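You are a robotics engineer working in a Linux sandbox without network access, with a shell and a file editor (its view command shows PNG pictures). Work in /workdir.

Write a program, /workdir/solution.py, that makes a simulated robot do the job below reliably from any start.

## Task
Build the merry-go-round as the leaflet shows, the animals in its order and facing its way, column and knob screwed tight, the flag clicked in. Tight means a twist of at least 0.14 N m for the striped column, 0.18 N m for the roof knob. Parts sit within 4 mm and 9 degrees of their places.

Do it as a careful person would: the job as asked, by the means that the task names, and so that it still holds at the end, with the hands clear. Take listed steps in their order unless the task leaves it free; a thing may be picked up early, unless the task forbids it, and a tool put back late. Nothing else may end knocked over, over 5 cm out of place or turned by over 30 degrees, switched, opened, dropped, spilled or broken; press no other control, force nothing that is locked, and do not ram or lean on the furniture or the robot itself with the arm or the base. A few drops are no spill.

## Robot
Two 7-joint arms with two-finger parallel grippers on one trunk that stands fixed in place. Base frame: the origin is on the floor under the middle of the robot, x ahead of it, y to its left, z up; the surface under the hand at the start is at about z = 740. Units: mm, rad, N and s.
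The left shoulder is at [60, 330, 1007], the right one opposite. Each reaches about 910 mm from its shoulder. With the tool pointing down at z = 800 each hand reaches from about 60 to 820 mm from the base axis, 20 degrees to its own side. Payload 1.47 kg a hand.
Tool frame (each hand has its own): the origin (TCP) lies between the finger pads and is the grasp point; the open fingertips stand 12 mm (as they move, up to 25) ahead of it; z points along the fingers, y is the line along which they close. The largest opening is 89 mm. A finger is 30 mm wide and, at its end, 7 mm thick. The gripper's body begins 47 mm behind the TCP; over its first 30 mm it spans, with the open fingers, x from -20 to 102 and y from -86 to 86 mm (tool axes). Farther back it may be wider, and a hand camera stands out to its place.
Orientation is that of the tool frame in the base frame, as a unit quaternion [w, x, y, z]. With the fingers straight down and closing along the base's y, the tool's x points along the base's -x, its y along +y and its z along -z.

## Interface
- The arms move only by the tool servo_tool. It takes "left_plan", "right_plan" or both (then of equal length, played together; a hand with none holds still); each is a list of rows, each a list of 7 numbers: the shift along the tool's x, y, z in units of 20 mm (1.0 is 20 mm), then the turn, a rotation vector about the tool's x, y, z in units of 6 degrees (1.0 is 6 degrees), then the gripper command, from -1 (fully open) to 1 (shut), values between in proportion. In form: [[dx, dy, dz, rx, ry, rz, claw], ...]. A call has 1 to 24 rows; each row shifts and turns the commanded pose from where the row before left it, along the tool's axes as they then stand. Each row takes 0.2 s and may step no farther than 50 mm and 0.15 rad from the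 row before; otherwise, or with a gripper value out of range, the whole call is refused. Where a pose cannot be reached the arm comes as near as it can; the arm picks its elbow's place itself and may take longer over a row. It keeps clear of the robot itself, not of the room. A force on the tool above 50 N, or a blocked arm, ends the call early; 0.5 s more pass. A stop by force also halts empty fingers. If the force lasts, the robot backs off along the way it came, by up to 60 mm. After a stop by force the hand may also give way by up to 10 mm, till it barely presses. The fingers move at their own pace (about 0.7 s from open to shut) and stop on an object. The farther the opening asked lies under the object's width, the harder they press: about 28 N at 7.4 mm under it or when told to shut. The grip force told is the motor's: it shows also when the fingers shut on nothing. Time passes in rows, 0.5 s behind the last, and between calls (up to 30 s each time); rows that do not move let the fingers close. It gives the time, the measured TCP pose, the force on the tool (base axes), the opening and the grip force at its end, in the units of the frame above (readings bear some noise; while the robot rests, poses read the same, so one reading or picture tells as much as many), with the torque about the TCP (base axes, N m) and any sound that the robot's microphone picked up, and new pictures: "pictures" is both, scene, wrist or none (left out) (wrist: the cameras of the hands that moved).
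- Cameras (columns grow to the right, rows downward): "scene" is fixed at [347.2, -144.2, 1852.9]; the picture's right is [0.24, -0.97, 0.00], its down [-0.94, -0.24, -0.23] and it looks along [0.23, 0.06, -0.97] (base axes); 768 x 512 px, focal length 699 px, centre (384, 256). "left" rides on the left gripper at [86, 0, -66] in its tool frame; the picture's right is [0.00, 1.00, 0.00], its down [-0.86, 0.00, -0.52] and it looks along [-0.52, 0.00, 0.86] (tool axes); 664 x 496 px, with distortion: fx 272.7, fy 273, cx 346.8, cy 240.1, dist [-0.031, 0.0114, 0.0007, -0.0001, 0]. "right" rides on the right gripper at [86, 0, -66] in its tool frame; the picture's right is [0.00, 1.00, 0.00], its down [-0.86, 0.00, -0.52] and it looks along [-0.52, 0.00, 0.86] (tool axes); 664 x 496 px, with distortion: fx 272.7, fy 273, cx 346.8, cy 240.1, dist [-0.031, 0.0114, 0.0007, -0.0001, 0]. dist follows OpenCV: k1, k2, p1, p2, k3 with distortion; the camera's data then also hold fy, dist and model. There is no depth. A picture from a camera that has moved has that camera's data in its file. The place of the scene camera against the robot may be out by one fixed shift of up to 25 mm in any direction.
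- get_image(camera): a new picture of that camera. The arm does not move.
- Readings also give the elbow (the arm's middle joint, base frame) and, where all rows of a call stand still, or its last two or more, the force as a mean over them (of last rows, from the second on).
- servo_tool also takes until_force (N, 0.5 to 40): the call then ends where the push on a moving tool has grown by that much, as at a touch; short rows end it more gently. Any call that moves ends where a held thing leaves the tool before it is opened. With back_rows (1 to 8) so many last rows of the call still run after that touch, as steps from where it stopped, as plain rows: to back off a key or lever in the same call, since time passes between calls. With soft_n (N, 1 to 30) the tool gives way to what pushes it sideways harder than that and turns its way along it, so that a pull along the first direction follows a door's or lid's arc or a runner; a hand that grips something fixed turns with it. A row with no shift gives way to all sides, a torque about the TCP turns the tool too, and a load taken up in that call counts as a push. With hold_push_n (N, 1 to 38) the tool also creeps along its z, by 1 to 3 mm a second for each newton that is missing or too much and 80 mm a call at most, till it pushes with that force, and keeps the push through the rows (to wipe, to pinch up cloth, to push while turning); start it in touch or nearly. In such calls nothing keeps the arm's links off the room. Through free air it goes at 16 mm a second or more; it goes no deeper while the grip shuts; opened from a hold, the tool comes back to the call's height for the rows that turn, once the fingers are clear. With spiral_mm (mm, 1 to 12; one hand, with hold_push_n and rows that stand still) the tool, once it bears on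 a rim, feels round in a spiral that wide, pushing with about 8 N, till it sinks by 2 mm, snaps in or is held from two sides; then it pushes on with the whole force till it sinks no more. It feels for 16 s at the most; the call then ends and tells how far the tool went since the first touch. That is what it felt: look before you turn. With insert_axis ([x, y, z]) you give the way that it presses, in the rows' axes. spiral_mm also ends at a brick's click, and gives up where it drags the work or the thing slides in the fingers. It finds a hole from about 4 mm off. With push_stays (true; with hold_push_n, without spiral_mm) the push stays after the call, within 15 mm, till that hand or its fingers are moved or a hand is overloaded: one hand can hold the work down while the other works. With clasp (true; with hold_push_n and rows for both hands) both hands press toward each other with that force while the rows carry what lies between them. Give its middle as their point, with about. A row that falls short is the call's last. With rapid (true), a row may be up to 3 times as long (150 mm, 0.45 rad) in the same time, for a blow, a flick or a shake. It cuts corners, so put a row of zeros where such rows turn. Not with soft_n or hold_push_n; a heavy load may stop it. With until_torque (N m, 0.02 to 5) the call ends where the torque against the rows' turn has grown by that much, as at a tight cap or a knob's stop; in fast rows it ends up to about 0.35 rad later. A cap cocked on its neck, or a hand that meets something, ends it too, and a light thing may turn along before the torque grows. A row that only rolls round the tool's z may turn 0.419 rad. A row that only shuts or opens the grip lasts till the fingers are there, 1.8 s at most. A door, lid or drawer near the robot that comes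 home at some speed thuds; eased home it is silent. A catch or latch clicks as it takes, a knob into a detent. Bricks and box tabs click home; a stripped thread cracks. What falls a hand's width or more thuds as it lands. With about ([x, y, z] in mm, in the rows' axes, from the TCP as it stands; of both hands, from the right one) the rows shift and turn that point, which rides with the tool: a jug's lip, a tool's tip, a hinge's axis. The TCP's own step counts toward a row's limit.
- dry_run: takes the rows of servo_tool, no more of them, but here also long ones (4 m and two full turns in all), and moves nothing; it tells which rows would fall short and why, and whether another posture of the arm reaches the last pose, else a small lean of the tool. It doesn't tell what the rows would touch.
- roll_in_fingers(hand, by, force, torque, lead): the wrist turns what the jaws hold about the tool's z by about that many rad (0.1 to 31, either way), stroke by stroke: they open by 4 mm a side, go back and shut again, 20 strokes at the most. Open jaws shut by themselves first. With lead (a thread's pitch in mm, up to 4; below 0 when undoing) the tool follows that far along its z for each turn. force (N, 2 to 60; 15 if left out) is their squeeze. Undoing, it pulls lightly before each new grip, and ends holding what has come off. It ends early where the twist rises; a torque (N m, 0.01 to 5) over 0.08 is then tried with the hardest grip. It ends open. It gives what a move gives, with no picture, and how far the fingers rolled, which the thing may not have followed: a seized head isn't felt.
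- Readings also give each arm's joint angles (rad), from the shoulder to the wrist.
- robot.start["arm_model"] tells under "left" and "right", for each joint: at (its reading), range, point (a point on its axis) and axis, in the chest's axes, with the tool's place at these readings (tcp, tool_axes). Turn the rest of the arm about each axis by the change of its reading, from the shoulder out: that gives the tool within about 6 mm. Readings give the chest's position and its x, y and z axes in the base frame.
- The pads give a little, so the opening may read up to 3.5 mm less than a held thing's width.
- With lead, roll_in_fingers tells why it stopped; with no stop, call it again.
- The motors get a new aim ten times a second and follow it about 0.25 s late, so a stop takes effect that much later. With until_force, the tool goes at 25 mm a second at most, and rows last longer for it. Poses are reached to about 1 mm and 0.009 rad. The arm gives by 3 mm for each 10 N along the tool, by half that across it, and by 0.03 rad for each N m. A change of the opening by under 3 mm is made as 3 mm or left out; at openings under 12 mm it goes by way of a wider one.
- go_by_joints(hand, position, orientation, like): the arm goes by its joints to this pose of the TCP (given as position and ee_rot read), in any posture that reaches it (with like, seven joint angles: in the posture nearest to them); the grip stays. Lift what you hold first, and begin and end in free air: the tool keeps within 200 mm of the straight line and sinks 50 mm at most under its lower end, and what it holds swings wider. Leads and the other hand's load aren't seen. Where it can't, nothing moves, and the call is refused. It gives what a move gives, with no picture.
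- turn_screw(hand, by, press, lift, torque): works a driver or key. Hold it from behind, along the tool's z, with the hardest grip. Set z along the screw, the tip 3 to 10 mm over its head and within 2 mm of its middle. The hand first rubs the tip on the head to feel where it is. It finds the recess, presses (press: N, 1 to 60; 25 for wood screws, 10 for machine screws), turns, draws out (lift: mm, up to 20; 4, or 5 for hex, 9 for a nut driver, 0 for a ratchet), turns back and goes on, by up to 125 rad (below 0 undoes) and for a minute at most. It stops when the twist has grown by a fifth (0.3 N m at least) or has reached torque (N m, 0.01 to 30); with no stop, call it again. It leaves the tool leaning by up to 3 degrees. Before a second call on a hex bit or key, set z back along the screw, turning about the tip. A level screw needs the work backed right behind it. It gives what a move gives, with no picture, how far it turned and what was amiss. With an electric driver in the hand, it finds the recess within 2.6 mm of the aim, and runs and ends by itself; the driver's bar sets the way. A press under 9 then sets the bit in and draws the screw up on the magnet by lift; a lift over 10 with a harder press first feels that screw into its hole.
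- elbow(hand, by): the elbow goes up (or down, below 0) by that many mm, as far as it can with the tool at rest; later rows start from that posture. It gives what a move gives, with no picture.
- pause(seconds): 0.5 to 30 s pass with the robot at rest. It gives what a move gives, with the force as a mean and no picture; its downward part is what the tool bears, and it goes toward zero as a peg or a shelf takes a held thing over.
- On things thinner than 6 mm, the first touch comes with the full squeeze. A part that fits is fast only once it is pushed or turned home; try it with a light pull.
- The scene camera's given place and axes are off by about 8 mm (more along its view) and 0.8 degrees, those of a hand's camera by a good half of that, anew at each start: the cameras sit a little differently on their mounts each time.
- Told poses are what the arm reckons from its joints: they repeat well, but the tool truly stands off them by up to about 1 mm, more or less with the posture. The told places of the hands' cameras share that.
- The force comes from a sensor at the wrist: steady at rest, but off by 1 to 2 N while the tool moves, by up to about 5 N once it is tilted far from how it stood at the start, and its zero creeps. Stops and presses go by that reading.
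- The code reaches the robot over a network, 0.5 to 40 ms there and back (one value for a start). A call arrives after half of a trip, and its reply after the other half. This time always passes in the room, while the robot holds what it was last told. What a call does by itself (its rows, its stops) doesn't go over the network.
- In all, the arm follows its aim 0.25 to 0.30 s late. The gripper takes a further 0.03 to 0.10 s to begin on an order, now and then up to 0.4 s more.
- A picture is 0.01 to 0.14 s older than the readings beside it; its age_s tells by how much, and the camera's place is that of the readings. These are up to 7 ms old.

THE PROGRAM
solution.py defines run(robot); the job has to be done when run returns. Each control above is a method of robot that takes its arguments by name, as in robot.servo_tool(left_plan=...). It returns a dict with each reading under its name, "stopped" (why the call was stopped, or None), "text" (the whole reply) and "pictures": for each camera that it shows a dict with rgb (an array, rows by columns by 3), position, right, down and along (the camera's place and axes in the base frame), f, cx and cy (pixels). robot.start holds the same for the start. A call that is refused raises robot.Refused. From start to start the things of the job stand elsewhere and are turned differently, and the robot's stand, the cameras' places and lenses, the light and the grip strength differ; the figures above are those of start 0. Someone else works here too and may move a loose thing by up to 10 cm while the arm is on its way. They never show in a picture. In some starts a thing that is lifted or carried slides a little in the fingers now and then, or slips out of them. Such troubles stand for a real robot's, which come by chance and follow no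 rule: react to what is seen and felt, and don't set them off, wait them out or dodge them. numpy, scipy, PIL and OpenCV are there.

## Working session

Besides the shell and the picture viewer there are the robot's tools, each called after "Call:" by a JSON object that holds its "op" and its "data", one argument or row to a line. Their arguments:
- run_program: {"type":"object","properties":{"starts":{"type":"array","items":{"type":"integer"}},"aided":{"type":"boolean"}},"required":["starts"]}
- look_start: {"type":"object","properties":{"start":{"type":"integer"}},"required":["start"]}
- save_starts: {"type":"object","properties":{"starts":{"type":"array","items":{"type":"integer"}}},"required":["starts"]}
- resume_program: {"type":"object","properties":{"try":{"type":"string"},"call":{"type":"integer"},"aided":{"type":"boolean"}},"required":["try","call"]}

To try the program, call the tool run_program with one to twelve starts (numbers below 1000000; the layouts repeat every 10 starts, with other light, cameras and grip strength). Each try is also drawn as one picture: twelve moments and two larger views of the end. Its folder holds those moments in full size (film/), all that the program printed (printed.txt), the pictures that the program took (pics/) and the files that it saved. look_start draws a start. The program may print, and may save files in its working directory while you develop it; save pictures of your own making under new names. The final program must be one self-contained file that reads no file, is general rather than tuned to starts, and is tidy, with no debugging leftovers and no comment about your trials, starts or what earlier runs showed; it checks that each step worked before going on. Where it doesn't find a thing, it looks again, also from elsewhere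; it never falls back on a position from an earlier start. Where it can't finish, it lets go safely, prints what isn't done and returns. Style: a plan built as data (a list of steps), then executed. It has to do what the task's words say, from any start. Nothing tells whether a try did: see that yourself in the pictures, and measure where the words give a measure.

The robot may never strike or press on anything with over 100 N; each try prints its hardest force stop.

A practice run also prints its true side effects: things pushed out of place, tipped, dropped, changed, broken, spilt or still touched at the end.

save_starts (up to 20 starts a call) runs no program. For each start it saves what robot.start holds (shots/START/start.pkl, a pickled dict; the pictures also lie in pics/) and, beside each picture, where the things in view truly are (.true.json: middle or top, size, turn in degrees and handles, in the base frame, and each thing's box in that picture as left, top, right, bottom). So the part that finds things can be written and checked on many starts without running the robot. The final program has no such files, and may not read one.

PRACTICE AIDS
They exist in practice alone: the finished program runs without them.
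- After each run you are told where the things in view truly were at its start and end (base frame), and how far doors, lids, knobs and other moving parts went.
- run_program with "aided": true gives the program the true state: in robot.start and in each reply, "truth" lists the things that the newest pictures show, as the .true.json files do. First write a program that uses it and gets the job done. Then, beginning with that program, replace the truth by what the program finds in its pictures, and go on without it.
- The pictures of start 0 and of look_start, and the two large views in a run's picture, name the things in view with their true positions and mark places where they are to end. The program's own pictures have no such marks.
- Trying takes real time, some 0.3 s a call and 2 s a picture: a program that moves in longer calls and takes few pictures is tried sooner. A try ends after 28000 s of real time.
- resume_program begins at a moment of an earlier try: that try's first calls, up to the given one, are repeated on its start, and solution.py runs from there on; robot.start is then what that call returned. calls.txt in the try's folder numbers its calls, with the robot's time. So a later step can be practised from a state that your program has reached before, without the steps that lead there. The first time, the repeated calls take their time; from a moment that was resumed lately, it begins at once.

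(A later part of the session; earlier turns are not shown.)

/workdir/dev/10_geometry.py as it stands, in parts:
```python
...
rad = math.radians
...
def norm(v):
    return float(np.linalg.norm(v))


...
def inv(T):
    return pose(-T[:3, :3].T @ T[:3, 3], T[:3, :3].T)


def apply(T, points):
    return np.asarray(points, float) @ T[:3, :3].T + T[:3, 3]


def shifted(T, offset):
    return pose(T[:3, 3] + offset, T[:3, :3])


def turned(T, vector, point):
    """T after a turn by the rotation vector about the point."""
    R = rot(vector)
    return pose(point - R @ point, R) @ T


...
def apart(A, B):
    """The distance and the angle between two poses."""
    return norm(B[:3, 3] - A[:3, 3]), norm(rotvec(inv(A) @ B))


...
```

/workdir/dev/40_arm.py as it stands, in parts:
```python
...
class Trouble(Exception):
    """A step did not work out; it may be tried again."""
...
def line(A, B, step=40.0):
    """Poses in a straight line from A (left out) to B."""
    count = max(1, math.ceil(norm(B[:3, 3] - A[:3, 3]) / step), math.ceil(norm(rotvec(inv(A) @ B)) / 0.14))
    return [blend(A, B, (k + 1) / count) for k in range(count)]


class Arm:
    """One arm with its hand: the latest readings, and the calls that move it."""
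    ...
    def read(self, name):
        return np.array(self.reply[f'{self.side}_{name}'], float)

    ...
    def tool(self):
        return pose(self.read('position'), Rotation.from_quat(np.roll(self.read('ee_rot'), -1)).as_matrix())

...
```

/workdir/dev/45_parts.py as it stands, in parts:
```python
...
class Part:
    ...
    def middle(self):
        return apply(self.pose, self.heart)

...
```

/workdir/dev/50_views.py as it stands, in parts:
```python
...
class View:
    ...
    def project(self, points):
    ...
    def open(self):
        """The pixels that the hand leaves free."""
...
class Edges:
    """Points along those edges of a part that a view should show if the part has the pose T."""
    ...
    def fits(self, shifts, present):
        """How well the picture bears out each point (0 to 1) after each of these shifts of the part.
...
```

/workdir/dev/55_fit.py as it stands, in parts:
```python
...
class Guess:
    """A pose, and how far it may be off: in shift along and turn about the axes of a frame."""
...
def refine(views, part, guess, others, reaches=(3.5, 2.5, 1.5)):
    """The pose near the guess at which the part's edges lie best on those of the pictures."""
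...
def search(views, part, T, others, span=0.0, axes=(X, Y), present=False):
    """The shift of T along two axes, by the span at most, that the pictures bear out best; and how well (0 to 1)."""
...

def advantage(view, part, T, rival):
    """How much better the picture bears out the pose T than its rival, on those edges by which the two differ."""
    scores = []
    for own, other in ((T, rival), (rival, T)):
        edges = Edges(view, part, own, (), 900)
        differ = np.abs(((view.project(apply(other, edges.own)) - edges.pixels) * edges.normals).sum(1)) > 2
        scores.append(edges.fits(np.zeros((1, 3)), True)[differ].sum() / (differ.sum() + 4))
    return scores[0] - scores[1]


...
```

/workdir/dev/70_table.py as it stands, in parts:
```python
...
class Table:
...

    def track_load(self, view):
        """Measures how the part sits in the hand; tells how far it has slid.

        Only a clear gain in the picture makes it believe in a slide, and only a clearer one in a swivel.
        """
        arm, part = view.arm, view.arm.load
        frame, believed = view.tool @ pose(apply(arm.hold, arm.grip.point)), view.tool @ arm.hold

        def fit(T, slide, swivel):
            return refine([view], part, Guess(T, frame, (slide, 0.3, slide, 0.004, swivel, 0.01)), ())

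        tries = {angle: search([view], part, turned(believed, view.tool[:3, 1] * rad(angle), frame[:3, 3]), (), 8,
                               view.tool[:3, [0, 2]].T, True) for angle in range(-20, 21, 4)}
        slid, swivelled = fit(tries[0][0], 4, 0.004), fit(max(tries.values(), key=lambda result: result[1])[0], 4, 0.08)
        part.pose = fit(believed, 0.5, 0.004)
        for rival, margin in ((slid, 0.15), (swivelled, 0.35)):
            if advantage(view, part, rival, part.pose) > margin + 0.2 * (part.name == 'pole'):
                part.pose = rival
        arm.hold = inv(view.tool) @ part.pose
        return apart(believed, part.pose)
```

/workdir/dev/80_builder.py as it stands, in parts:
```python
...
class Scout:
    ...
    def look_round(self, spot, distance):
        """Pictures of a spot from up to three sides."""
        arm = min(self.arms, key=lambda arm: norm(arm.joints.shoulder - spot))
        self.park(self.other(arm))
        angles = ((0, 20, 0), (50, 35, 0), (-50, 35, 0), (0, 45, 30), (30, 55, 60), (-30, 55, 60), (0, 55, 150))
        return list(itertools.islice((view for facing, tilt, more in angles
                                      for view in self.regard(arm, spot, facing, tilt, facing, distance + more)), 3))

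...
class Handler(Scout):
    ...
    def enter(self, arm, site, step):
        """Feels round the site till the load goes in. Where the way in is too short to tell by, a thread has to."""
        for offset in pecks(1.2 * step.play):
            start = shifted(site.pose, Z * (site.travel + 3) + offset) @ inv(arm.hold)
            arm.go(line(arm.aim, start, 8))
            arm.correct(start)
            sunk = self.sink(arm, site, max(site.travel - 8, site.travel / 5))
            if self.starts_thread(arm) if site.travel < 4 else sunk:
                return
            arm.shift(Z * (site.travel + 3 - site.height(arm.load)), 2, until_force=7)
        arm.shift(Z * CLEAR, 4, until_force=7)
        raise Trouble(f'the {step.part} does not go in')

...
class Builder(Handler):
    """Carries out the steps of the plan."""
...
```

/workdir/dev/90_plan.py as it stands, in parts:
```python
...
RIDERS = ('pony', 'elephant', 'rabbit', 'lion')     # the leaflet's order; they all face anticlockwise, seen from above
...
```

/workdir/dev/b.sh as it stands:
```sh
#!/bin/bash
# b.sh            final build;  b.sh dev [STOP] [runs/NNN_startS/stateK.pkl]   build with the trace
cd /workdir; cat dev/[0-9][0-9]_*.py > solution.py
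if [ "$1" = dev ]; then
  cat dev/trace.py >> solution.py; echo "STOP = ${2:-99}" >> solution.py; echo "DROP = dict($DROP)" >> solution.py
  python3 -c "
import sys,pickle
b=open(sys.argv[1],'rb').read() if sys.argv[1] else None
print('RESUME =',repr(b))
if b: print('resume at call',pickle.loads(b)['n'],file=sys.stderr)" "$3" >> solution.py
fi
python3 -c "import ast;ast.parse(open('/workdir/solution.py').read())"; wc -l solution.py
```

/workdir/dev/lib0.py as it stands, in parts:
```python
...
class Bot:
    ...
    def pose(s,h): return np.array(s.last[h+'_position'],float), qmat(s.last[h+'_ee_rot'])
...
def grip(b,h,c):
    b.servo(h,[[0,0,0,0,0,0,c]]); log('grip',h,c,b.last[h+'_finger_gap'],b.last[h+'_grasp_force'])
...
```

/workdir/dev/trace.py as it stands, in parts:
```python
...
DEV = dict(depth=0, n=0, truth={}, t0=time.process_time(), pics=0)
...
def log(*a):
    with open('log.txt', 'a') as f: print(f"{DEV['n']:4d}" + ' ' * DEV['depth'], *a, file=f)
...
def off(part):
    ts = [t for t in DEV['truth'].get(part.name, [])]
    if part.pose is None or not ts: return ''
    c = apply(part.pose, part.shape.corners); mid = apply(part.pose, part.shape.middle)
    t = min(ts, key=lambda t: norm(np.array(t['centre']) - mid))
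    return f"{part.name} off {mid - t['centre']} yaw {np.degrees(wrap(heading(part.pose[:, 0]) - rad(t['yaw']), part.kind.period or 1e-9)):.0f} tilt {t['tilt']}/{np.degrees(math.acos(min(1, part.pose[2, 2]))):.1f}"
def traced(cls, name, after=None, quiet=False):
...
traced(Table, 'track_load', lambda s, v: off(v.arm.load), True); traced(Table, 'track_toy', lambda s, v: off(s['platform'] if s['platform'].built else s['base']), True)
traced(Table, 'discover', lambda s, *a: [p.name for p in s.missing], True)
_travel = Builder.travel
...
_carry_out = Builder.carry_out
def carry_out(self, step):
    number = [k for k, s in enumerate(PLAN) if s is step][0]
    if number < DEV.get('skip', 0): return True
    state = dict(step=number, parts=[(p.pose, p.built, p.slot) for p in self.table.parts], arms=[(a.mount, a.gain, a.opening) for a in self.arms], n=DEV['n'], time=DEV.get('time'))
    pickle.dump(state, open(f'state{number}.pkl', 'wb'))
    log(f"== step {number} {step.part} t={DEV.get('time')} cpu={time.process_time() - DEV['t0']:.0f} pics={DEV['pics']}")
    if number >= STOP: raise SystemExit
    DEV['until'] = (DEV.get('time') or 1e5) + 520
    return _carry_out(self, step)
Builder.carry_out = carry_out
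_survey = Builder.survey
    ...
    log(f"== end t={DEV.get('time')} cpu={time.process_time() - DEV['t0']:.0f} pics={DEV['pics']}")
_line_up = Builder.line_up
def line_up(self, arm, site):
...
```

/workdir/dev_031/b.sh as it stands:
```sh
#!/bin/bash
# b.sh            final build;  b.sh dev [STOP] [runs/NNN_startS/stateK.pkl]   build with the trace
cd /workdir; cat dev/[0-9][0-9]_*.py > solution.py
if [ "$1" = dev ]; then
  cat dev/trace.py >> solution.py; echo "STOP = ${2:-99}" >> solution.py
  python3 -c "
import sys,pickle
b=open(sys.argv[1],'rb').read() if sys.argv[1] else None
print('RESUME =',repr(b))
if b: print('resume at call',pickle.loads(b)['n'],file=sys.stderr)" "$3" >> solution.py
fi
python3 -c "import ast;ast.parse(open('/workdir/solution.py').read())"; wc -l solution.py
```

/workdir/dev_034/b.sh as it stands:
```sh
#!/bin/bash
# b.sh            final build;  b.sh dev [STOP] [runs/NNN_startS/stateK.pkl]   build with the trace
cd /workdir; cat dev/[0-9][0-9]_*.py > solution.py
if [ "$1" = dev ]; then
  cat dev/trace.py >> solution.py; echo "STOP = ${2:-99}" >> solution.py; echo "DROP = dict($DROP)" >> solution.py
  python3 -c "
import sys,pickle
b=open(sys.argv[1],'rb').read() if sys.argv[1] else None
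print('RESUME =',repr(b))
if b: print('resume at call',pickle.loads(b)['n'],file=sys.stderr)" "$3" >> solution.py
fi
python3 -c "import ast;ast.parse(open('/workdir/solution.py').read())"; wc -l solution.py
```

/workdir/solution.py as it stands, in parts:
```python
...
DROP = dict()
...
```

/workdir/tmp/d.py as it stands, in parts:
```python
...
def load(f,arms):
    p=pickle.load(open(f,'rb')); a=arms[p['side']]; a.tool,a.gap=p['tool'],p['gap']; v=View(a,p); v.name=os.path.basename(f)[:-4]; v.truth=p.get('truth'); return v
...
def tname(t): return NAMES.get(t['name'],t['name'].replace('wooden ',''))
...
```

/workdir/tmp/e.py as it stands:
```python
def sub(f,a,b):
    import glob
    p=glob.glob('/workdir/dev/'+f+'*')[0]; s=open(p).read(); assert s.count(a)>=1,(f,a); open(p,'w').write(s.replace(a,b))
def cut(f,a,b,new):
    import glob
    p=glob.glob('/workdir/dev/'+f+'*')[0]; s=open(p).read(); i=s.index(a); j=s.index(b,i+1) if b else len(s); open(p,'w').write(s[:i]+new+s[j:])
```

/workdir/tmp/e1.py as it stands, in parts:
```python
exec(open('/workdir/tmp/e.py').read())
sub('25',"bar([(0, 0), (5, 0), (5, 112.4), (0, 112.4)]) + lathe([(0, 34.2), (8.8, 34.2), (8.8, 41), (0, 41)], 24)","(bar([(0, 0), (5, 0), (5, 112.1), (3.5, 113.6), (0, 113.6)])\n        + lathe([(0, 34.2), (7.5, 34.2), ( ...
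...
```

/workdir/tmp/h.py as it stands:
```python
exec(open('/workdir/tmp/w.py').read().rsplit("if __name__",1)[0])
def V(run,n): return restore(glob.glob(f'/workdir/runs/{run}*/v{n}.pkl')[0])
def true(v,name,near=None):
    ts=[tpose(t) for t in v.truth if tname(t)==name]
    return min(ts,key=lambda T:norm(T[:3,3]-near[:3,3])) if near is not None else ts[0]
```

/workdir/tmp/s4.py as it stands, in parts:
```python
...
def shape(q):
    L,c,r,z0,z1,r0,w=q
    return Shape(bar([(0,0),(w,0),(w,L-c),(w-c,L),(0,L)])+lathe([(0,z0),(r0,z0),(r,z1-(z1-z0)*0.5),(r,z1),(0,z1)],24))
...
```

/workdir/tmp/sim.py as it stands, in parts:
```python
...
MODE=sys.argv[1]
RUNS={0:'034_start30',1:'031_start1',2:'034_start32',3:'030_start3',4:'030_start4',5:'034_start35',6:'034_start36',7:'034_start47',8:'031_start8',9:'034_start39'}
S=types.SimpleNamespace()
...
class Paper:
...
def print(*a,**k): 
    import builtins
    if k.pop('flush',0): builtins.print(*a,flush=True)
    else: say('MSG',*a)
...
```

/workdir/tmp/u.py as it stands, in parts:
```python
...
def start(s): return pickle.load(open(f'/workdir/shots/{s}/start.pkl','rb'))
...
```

View /workdir/tmp/a.png

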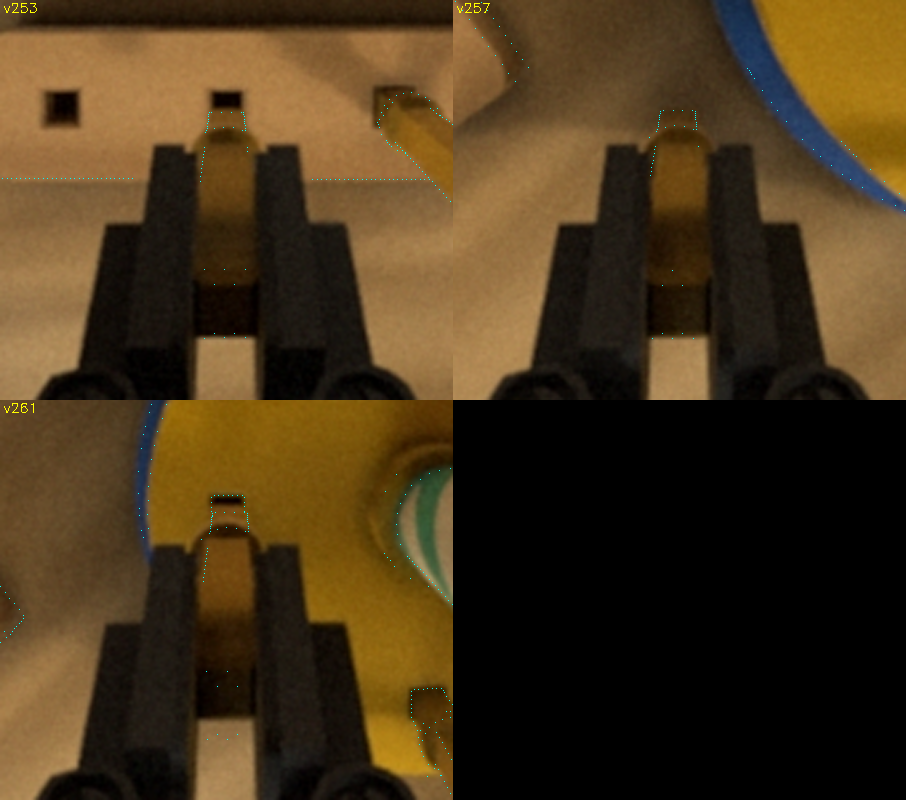

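```bash
cd /workdir && cat > tmp/sl.py <<'E'
exec(open('/workdir/tmp/h.py').read())
import collections,re
D=collections.defaultdict(list)
for run in sys.argv[1:]:
    for n in re.findall(r'track_load v(\d+)',open(f'/workdir/runs/{run}/log.txt').read()):
        if not os.path.exists(f'/workdir/runs/{run}/v{n}.pkl'): continue
        v,tab=V(run,n); a=v.arm; p=a.load; h=a.hold.copy()
        ts=[t for t in v.truth if tname(t)==p.name]
        if not ts: continue
        c=np.array(min(ts,key=lambda t:norm(t['centre']-apply(v.tool@h,p.shape.middle)))['centre'])
        e0=(apply(v.tool@h,p.shape.middle)-c); row=[]
        for s in (0,5,9):
            T0=shifted(v.tool@h,Z*(s-e0[2]*(abs(e0[2])>2.5))); a.hold=inv(v.tool)@T0; tab.track_load(v)
            row+=[(apply(p.pose,p.shape.middle)-c)[2],norm((p.pose-T0)[:2,3])]
        D[p.name].append(row)
for k,r in D.items():
    r=np.abs(r); print(f'{k:13s}{len(r):3d}',' | '.join(f'z med {np.median(r[:,i]):.1f} max {r[:,i].max():.1f} >3:{(r[:,i]>3).sum():2d} xy {r[:,i+1].max():.1f}' for i in (0,2,4)))
E
export OMP_NUM_THREADS=1; python3 tmp/sl.py 035_start54 035_start55 034_start47 034_start39 034_start36
```

```text
bearing ring  15 z med 0.4 max 1.0 >3: 0 xy 0.6 | z med 0.4 max 0.9 >3: 0 xy 1.2 | z med 0.3 max 0.9 >3: 0 xy 1.2
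platform      10 z med 0.3 max 0.6 >3: 0 xy 0.8 | z med 0.3 max 0.6 >3: 0 xy 0.8 | z med 0.3 max 0.6 >3: 0 xy 0.8
column        17 z med 0.8 max 2.2 >3: 0 xy 1.1 | z med 0.8 max 2.3 >3: 0 xy 4.3 | z med 0.6 max 1.6 >3: 0 xy 1.7
pole          60 z med 0.3 max 2.0 >3: 0 xy 1.0 | z med 5.0 max 7.1 >3:59 xy 1.5 | z med 8.6 max 10.8 >3:39 xy 3.0
pony          15 z med 0.5 max 2.7 >3: 0 xy 1.4 | z med 0.8 max 3.2 >3: 1 xy 1.4 | z med 0.9 max 7.6 >3: 2 xy 1.4
elephant      14 z med 0.3 max 1.3 >3: 0 xy 0.8 | z med 1.9 max 7.4 >3: 7 xy 2.1 | z med 0.5 max 5.3 >3: 1 xy 1.5
rabbit         9 z med 0.8 max 2.5 >3: 0 xy 0.9 | z med 1.4 max 2.6 >3: 0 xy 0.7 | z med 1.3 max 2.6 >3: 0 xy 1.2
lion           9 z med 0.4 max 1.2 >3: 0 xy 0.5 | z med 3.6 max 6.4 >3: 5 xy 0.6 | z med 0.4 max 6.3 >3: 1 xy 0.5
roof           6 z med 0.4 max 1.4 >3: 0 xy 1.0 | z med 0.4 max 1.4 >3: 0 xy 1.0 | z med 0.4 max 1.4 >3: 0 xy 1.0
crown ring     9 z med 0.4 max 0.7 >3: 0 xy 0.9 | z med 0.2 max 0.8 >3: 0 xy 1.2 | z med 0.3 max 0.7 >3: 0 xy 1.2
knob           9 z med 0.3 max 1.0 >3: 0 xy 0.8 | z med 0.6 max 1.2 >3: 0 xy 1.5 | z med 1.3 max 2.8 >3: 0 xy 2.1
flag           8 z med 0.3 max 0.9 >3: 0 xy 0.8 | z med 0.7 max 2.1 >3: 0 xy 1.4 | z med 0.6 max 2.2 >3: 0 xy 1.5
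```

```bash
cd /workdir && cat > tmp/sl2.py <<'E'
exec(open('/workdir/tmp/h.py').read())
import collections,re
D=collections.defaultdict(list)
def adv(view, part, T, rival,thr):
    scores = []
    for own, other in ((T, rival), (rival, T)):
        edges = Edges(view, part, own, (), 900)
        differ = np.abs(((view.project(apply(other, edges.own)) - edges.pixels) * edges.normals).sum(1)) > thr
        scores.append(edges.fits(np.zeros((1, 3)), True)[differ].sum() / (differ.sum() + 4))
    return scores[0] - scores[1]
for run in sys.argv[1:]:
    for n in re.findall(r'track_load v(\d+)',open(f'/workdir/runs/{run}/log.txt').read()):
        if not os.path.exists(f'/workdir/runs/{run}/v{n}.pkl'): continue
        v,tab=V(run,n); a=v.arm; p=a.load; h=a.hold.copy()
        ts=[t for t in v.truth if tname(t)==p.name]
        if not ts or p.name not in ('pole','elephant','lion','pony'): continue
        c=np.array(min(ts,key=lambda t:norm(t['centre']-apply(v.tool@h,p.shape.middle)))['centre'])
        e0=(apply(v.tool@h,p.shape.middle)-c); row=[]; frame=v.tool@pose(apply(h,a.grip.point))
        fit=lambda T,slide:refine([v],p,Guess(T,frame,(slide,0.3,slide,0.004,0.004,0.01)),())
        for s in (0,5,9):
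            T0=shifted(v.tool@h,Z*(s-e0[2]*(abs(e0[2])>2.5))); stay=fit(T0,.5)
            rs=[shifted(T0,-Z*d) for d in (3,4.5,6,7.5,9,11)]; ad=[adv(v,p,T,stay,1.0) for T in rs]; k=np.argmax(ad); T=fit(rs[k],.5)
            row+=[adv(v,p,T,stay,1.0),(apply(T,p.shape.middle)-c)[2]]
        D[p.name].append(row)
for k,r in D.items():
    r=np.array(r); print(k); 
    for i in (0,2,4): print('   adv',np.quantile(r[:,i],[0,.1,.25,.5,.9,1]).round(2),'err',np.quantile(r[:,i+1],[0,.1,.5,.9,1]).round(1))
E
export OMP_NUM_THREADS=1; python3 tmp/sl2.py 035_start54 035_start55 034_start47 034_start39 034_start36
```

```text
pole
   adv [-0.37 -0.26 -0.22 -0.17 -0.03  0.08] err [-10.8  -6.4  -3.3  -2.   -0.7]
   adv [0.04 0.12 0.15 0.22 0.32 0.38] err [-2.5 -0.8  0.2  0.8  2.2]
   adv [0.14 0.19 0.24 0.29 0.38 0.48] err [-2.3 -0.8  0.3  1.2  6.2]
pony
   adv [-0.43 -0.34 -0.22 -0.16  0.01  0.05] err [-10.9  -6.5  -2.7  -1.   -0.6]
   adv [0.11 0.15 0.17 0.23 0.44 0.53] err [-1.6 -0.7  0.4  1.7  2. ]
   adv [0.13 0.24 0.3  0.43 0.52 0.6 ] err [-2.3 -0.7  0.4  1.6  1.9]
elephant
   adv [-0.1  -0.09 -0.06 -0.02  0.06  0.1 ] err [-10.9  -9.2  -2.5  -1.7  -1.2]
   adv [0.1  0.13 0.16 0.19 0.3  0.35] err [-4.1 -1.2 -0.1  0.9  1.5]
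   adv [0.22 0.23 0.28 0.37 0.55 0.58] err [-1.8 -0.9  0.3  1.7  2.3]
lion
   adv [-0.18 -0.18 -0.14 -0.09 -0.06 -0.06] err [-3.8 -3.7 -2.8 -1.2 -0.9]
   adv [0.04 0.06 0.07 0.11 0.15 0.16] err [-1.1 -0.7  0.2  0.5  0.7]
   adv [0.16 0.2  0.23 0.26 0.3  0.32] err [-0.8 -0.5  0.3  0.8  1.2]
```

```bash
cd /workdir && python3 - <<'E'
exec(open('tmp/e.py').read())
sub('55','''def advantage(view, part, T, rival):
    """How much better the picture bears out the pose T than its rival, on those edges by which the two differ."""''','''def advantage(view, part, T, rival, pixels):
    """How much better the picture bears out the pose T than its rival, on the edges that lie so many pixels apart."""''')
sub('55',"edges.normals).sum(1)) > 2","edges.normals).sum(1)) > pixels")
cut('70',"    def track_load(",None,'''    def track_load(self, view):
        """Measures how the part sits in the hand; tells how far it has slid.

        A slide straight down is readily believed; any other takes a clear gain in the picture, a swivel a clearer one.
        """
        arm, part = view.arm, view.arm.load
        frame, believed = view.tool @ pose(apply(arm.hold, arm.grip.point)), view.tool @ arm.hold

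        def fit(T, slide=0.5, swivel=0.004):
            return refine([view], part, Guess(T, frame, (slide, 0.3, slide, 0.004, swivel, 0.01)), ())

        part.pose, thin = fit(believed), 0.2 * (part.name == 'pole')
        sunk = fit(max((shifted(believed, -Z * depth) for depth in (3, 4.5, 6, 7.5, 9, 11)),
                       key=lambda T: advantage(view, part, T, part.pose, 1)))
        tries = {angle: search([view], part, turned(believed, view.tool[:3, 1] * rad(angle), frame[:3, 3]), (), 8,
                               view.tool[:3, [0, 2]].T, True) for angle in range(-20, 21, 4)}
        slid, swivelled = fit(tries[0][0], 4), fit(max(tries.values(), key=lambda result: result[1])[0], 4, 0.08)
        for rival, pixels, margin in ((sunk, 1, 0.1), (slid, 2, 0.15 + thin), (swivelled, 2, 0.35 + thin)):
            if advantage(view, part, rival, part.pose, pixels) > margin:
                part.pose = rival
        arm.hold = inv(view.tool) @ part.pose
        return apart(believed, part.pose)


''')
sub('80',"Z * (site.travel + 3) + offset","Z * (site.travel + 5) + offset")
sub('80',"Z * (site.travel + 3 - site.height","Z * (site.travel + 5 - site.height")
sub('80',"        angles = ((0, 20, 0), (50, 35, 0), (-50, 35, 0), (0, 45, 30), (30, 55, 60), (-30, 55, 60), (0, 55, 150))\n",'''        angles = ((0, 20, 0), (50, 35, 0), (-50, 35, 0), (0, -15, 0), (110, 25, 0), (-110, 25, 0),
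                  (0, 45, 30), (30, 55, 60), (-30, 55, 60), (0, 55, 150), (0, -40, 0))
''')
E
export OMP_NUM_THREADS=1; python3 tmp/sl.py 035_start54 035_start55 034_start47 034_start39 034_start36 > tmp/o1.txt & 
cd /workdir; export OMP_NUM_THREADS=1; cat > tmp/lr.py <<'E'
import sys; sys.argv=['','x']
exec(open('/workdir/tmp/sim.py').read())
S.log=[];S.high=[]
st=pickle.load(open(f'/workdir/runs/035_start54/state11.pkl','rb')); R=Paper(pickle.load(open(f'/workdir/shots/4/start.pkl','rb'))); S.b=b=Builder(R)
for p,v in zip(b.table.parts,st['parts']): p.pose,p.built,p.slot=v
Builder.travel=lambda *a:None; Builder.park=lambda *a:None
for x in (240,300,360,450,600,750,850,930): print(x,*[''.join(str(len(b.look_round(np.array([x,y,750.]),d))) for d in (200,300)) for y in range(-700,701,100)],flush=True)
E
python3 tmp/lr.py; wait; cat tmp/o1.txt
```

```text
240 33 33 33 33 33 33 33 33 33 33 33 33 33 33 33
300 33 33 33 33 33 33 33 33 33 33 33 33 33 33 33
360 33 33 33 33 33 33 33 33 33 33 33 33 33 33 33
450 33 33 33 33 33 33 33 33 33 33 33 33 33 33 33
600 33 33 33 33 33 33 33 23 33 33 33 33 33 33 33
750 33 33 33 33 33 33 33 33 33 33 33 33 33 33 33
850 32 33 33 33 33 33 33 33 33 33 33 33 33 33 32
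930 32 32 32 32 32 32 32 32 32 32 32 32 32 32 32
bearing ring  15 z med 0.4 max 1.0 >3: 0 xy 0.6 | z med 0.2 max 1.0 >3: 0 xy 0.6 | z med 0.4 max 1.0 >3: 0 xy 0.6
platform      10 z med 0.3 max 0.6 >3: 0 xy 0.8 | z med 0.3 max 0.6 >3: 0 xy 0.8 | z med 0.3 max 0.6 >3: 0 xy 0.8
column        17 z med 0.8 max 2.7 >3: 0 xy 1.1 | z med 0.7 max 2.7 >3: 0 xy 1.5 | z med 0.8 max 2.2 >3: 0 xy 1.1
pole          60 z med 0.3 max 2.0 >3: 0 xy 1.0 | z med 0.5 max 5.6 >3: 4 xy 0.9 | z med 0.5 max 6.2 >3: 4 xy 1.0
pony          15 z med 0.5 max 2.7 >3: 0 xy 1.4 | z med 0.5 max 1.7 >3: 0 xy 3.5 | z med 0.6 max 2.3 >3: 0 xy 3.5
elephant      14 z med 0.4 max 1.6 >3: 0 xy 0.8 | z med 0.6 max 4.1 >3: 2 xy 0.8 | z med 0.7 max 2.3 >3: 0 xy 0.7
rabbit         9 z med 0.8 max 2.5 >3: 0 xy 0.9 | z med 1.6 max 2.6 >3: 0 xy 0.7 | z med 1.5 max 2.7 >3: 0 xy 0.9
lion           9 z med 0.4 max 1.2 >3: 0 xy 0.5 | z med 0.7 max 6.4 >3: 4 xy 0.6 | z med 0.4 max 1.2 >3: 0 xy 0.5
roof           6 z med 0.4 max 1.4 >3: 0 xy 1.0 | z med 0.4 max 1.4 >3: 0 xy 1.0 | z med 0.4 max 1.4 >3: 0 xy 1.0
crown ring     9 z med 0.4 max 0.7 >3: 0 xy 0.9 | z med 0.3 max 1.0 >3: 0 xy 0.6 | z med 0.4 max 0.7 >3: 0 xy 0.5
knob           9 z med 0.3 max 1.0 >3: 0 xy 0.8 | z med 0.4 max 1.3 >3: 0 xy 0.7 | z med 0.3 max 1.0 >3: 0 xy 0.7
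flag           8 z med 0.3 max 0.9 >3: 0 xy 0.8 | z med 0.6 max 1.2 >3: 0 xy 0.8 | z med 0.3 max 1.4 >3: 0 xy 0.8
```

```bash
cd /workdir && python3 - <<'E'
import pickle
RUNS={0:'034_start30',1:'031_start1',2:'034_start32',3:'030_start3',4:'030_start4',5:'034_start35',6:'034_start36',7:'034_start47',8:'031_start8',9:'034_start39'}
B=[tuple(int(x) for x in pickle.load(open(f'runs/{r}/state0.pkl','rb'))['parts'][1][0][:2,3]) for r in RUNS.values()]
print(B)
s=open('dev/trace.py').read()
s=s[:s.index("_line_up = Builder.line_up")]+f'''BASES = np.array({B})
_servo = Arm.servo
def servo(arm, poses, **options):
    if arm.load and DROP and not options:
        base = DEV['builder'].table['base'].pose[:3, 3]
        todo = DEV.setdefault('drops', DROP.get('L%d' % np.linalg.norm(BASES - base[:2], axis=1).argmin(), '').split(','))
        rng = np.random.default_rng(int(arm.taken_from[0, 3] * 100))
        far = rng.uniform(0.15, 0.6) * min(400, norm((arm.taken_from[:3, 3] - base)[:2]))
        ks = [k for k, T in enumerate(poses) if norm((apply(T @ arm.hold, arm.load.heart) - apply(arm.taken_from, arm.load.heart))[:2]) > far]
        if arm.load.name in todo and ks:
            todo.remove(arm.load.name); _servo(arm, poses[:ks[0] + 1]); log('?? practice drop', arm.load.name, arm.load.middle)
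            tilt = arm.aim[:3, 1] * rng.uniform(-0.25, 0.25) * (0.4 if arm.load.broad else 1)
            _servo(arm, line(arm.aim, turned(arm.aim, tilt, arm.load.middle)))
            arm.opening = arm.gap + 12; _servo(arm, [arm.aim]); arm.opening = 0; _servo(arm, [arm.aim])
            if arm.load: raise Trouble('practice drop failed')
    return _servo(arm, poses, **options)
Arm.servo = servo
'''
s=s.replace("+ 520\n    return _carry_out(self, step)","+ 750\n    return _carry_out(self, step) or (log('!! step failed') or step.part in RIDERS)")
s=s.replace("""    return f"{part.name} off""","""    return f"{part.name} off""")
s=s.replace("traced(Table, 'discover', lambda s, *a: [p.name for p in s.missing], True)","traced(Table, 'discover', lambda s, *a: ([(p.name, [(t['centre'], t['tilt']) for t in DEV['truth'].get(p.name, [])][:4 if p.lost_at is not None else 0]) for p in s.missing], [(off(p), p.middle.round()) for p in s.parts if p.lost_at is not None and p.pose is not None]), True)")
open('dev/trace.py','w').write(s)
E
DROP='L0="elephant,pole",L1="column,rabbit,lion",L2="pony,lion",L3="bearing ring,pole,knob",L4="platform,rabbit,flag",L5="roof,pole,pony",L6="crown ring,column,elephant",L7="pony,flag",L8="rabbit,lion",L9="knob,pole,elephant"' dev/b.sh dev; T=200 tmp/two.sh d 108 111
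```

```text
[(553, -39), (611, -50), (590, -29), (588, -65), (555, -31), (590, -30), (517, -12), (623, -166), (579, -52), (530, 76)]
2244 solution.py
108 ok {'DROP': 7, 'relay True': 3, 'haul True': 1, 'MSG': 7} worst inf rows 4492 high 916 57s
110 ok {'DROP': 8, 'relay True': 6, 'haul True': 1, 'spin': 1, 'MSG': 8} worst inf rows 5185 high 904 84s
109 ok {'DROP': 6, 'relay True': 2, 'spin': 2, 'MSG': 10} worst inf rows 3685 high 916 90s
    FAIL pony [849. 668.] up[0. 1. 0.] z70 x160 arrange pony 2.2 | pick pony l (20, 180, 36, 0, 0) | DROP pony [849. 668.] up[0. 1. 0.] z70 x160 | MSG pony: dropped | arrange pony inf | relay False [849. 668.] up[0. 1. 0.] z70 x160 | haul False
111 ok {'DROP': 10, 'relay True': 8, 'haul True': 1, 'spin': 2, 'MSG': 10} worst inf rows 6073 high 893 98s
```

```bash
cd /workdir && python3 - <<'E'
import pickle,re,numpy as np
RUNS={0:'034_start30',1:'031_start1',2:'034_start32',3:'030_start3',4:'030_start4',5:'034_start35',6:'034_start36',7:'034_start47',8:'031_start8',9:'034_start39'}
B=[[int(x) for k in (0,1,17) for x in pickle.load(open(f'runs/{r}/state0.pkl','rb'))['parts'][k][0][:2,3]] for r in RUNS.values()]
A=np.array(B); print(np.sort(np.linalg.norm(A[:,None]-A,axis=2),axis=1)[:,1].round())
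s=open('dev/trace.py').read()
s=re.sub(r"BASES = .*",f"BASES = np.array({B})",s)
s=s.replace("BASES - base[:2]","BASES - np.ravel([DEV['builder'].table[n].pose[:2, 3] for n in ('leaflet', 'base', 'holder')])")
open('dev/trace.py','w').write(s)
E
DROP='L0="elephant,pole",L1="column,rabbit,lion",L2="pony,lion",L3="bearing ring,pole,knob",L4="platform,rabbit,flag",L5="roof,pole,pony",L6="crown ring,column,elephant",L7="pony,flag",L8="rabbit,lion",L9="knob,pole,elephant"' dev/b.sh dev; rm -rf dev_036; cp -r dev dev_036; free -m | head -2
```

```text
[ 57.  51.  51. 128.  66.  54.  57. 147.  88. 190.]
2244 solution.py
               total        used        free      shared  buff/cache   available
Mem:            3984         357        3423          13         430        3627
```

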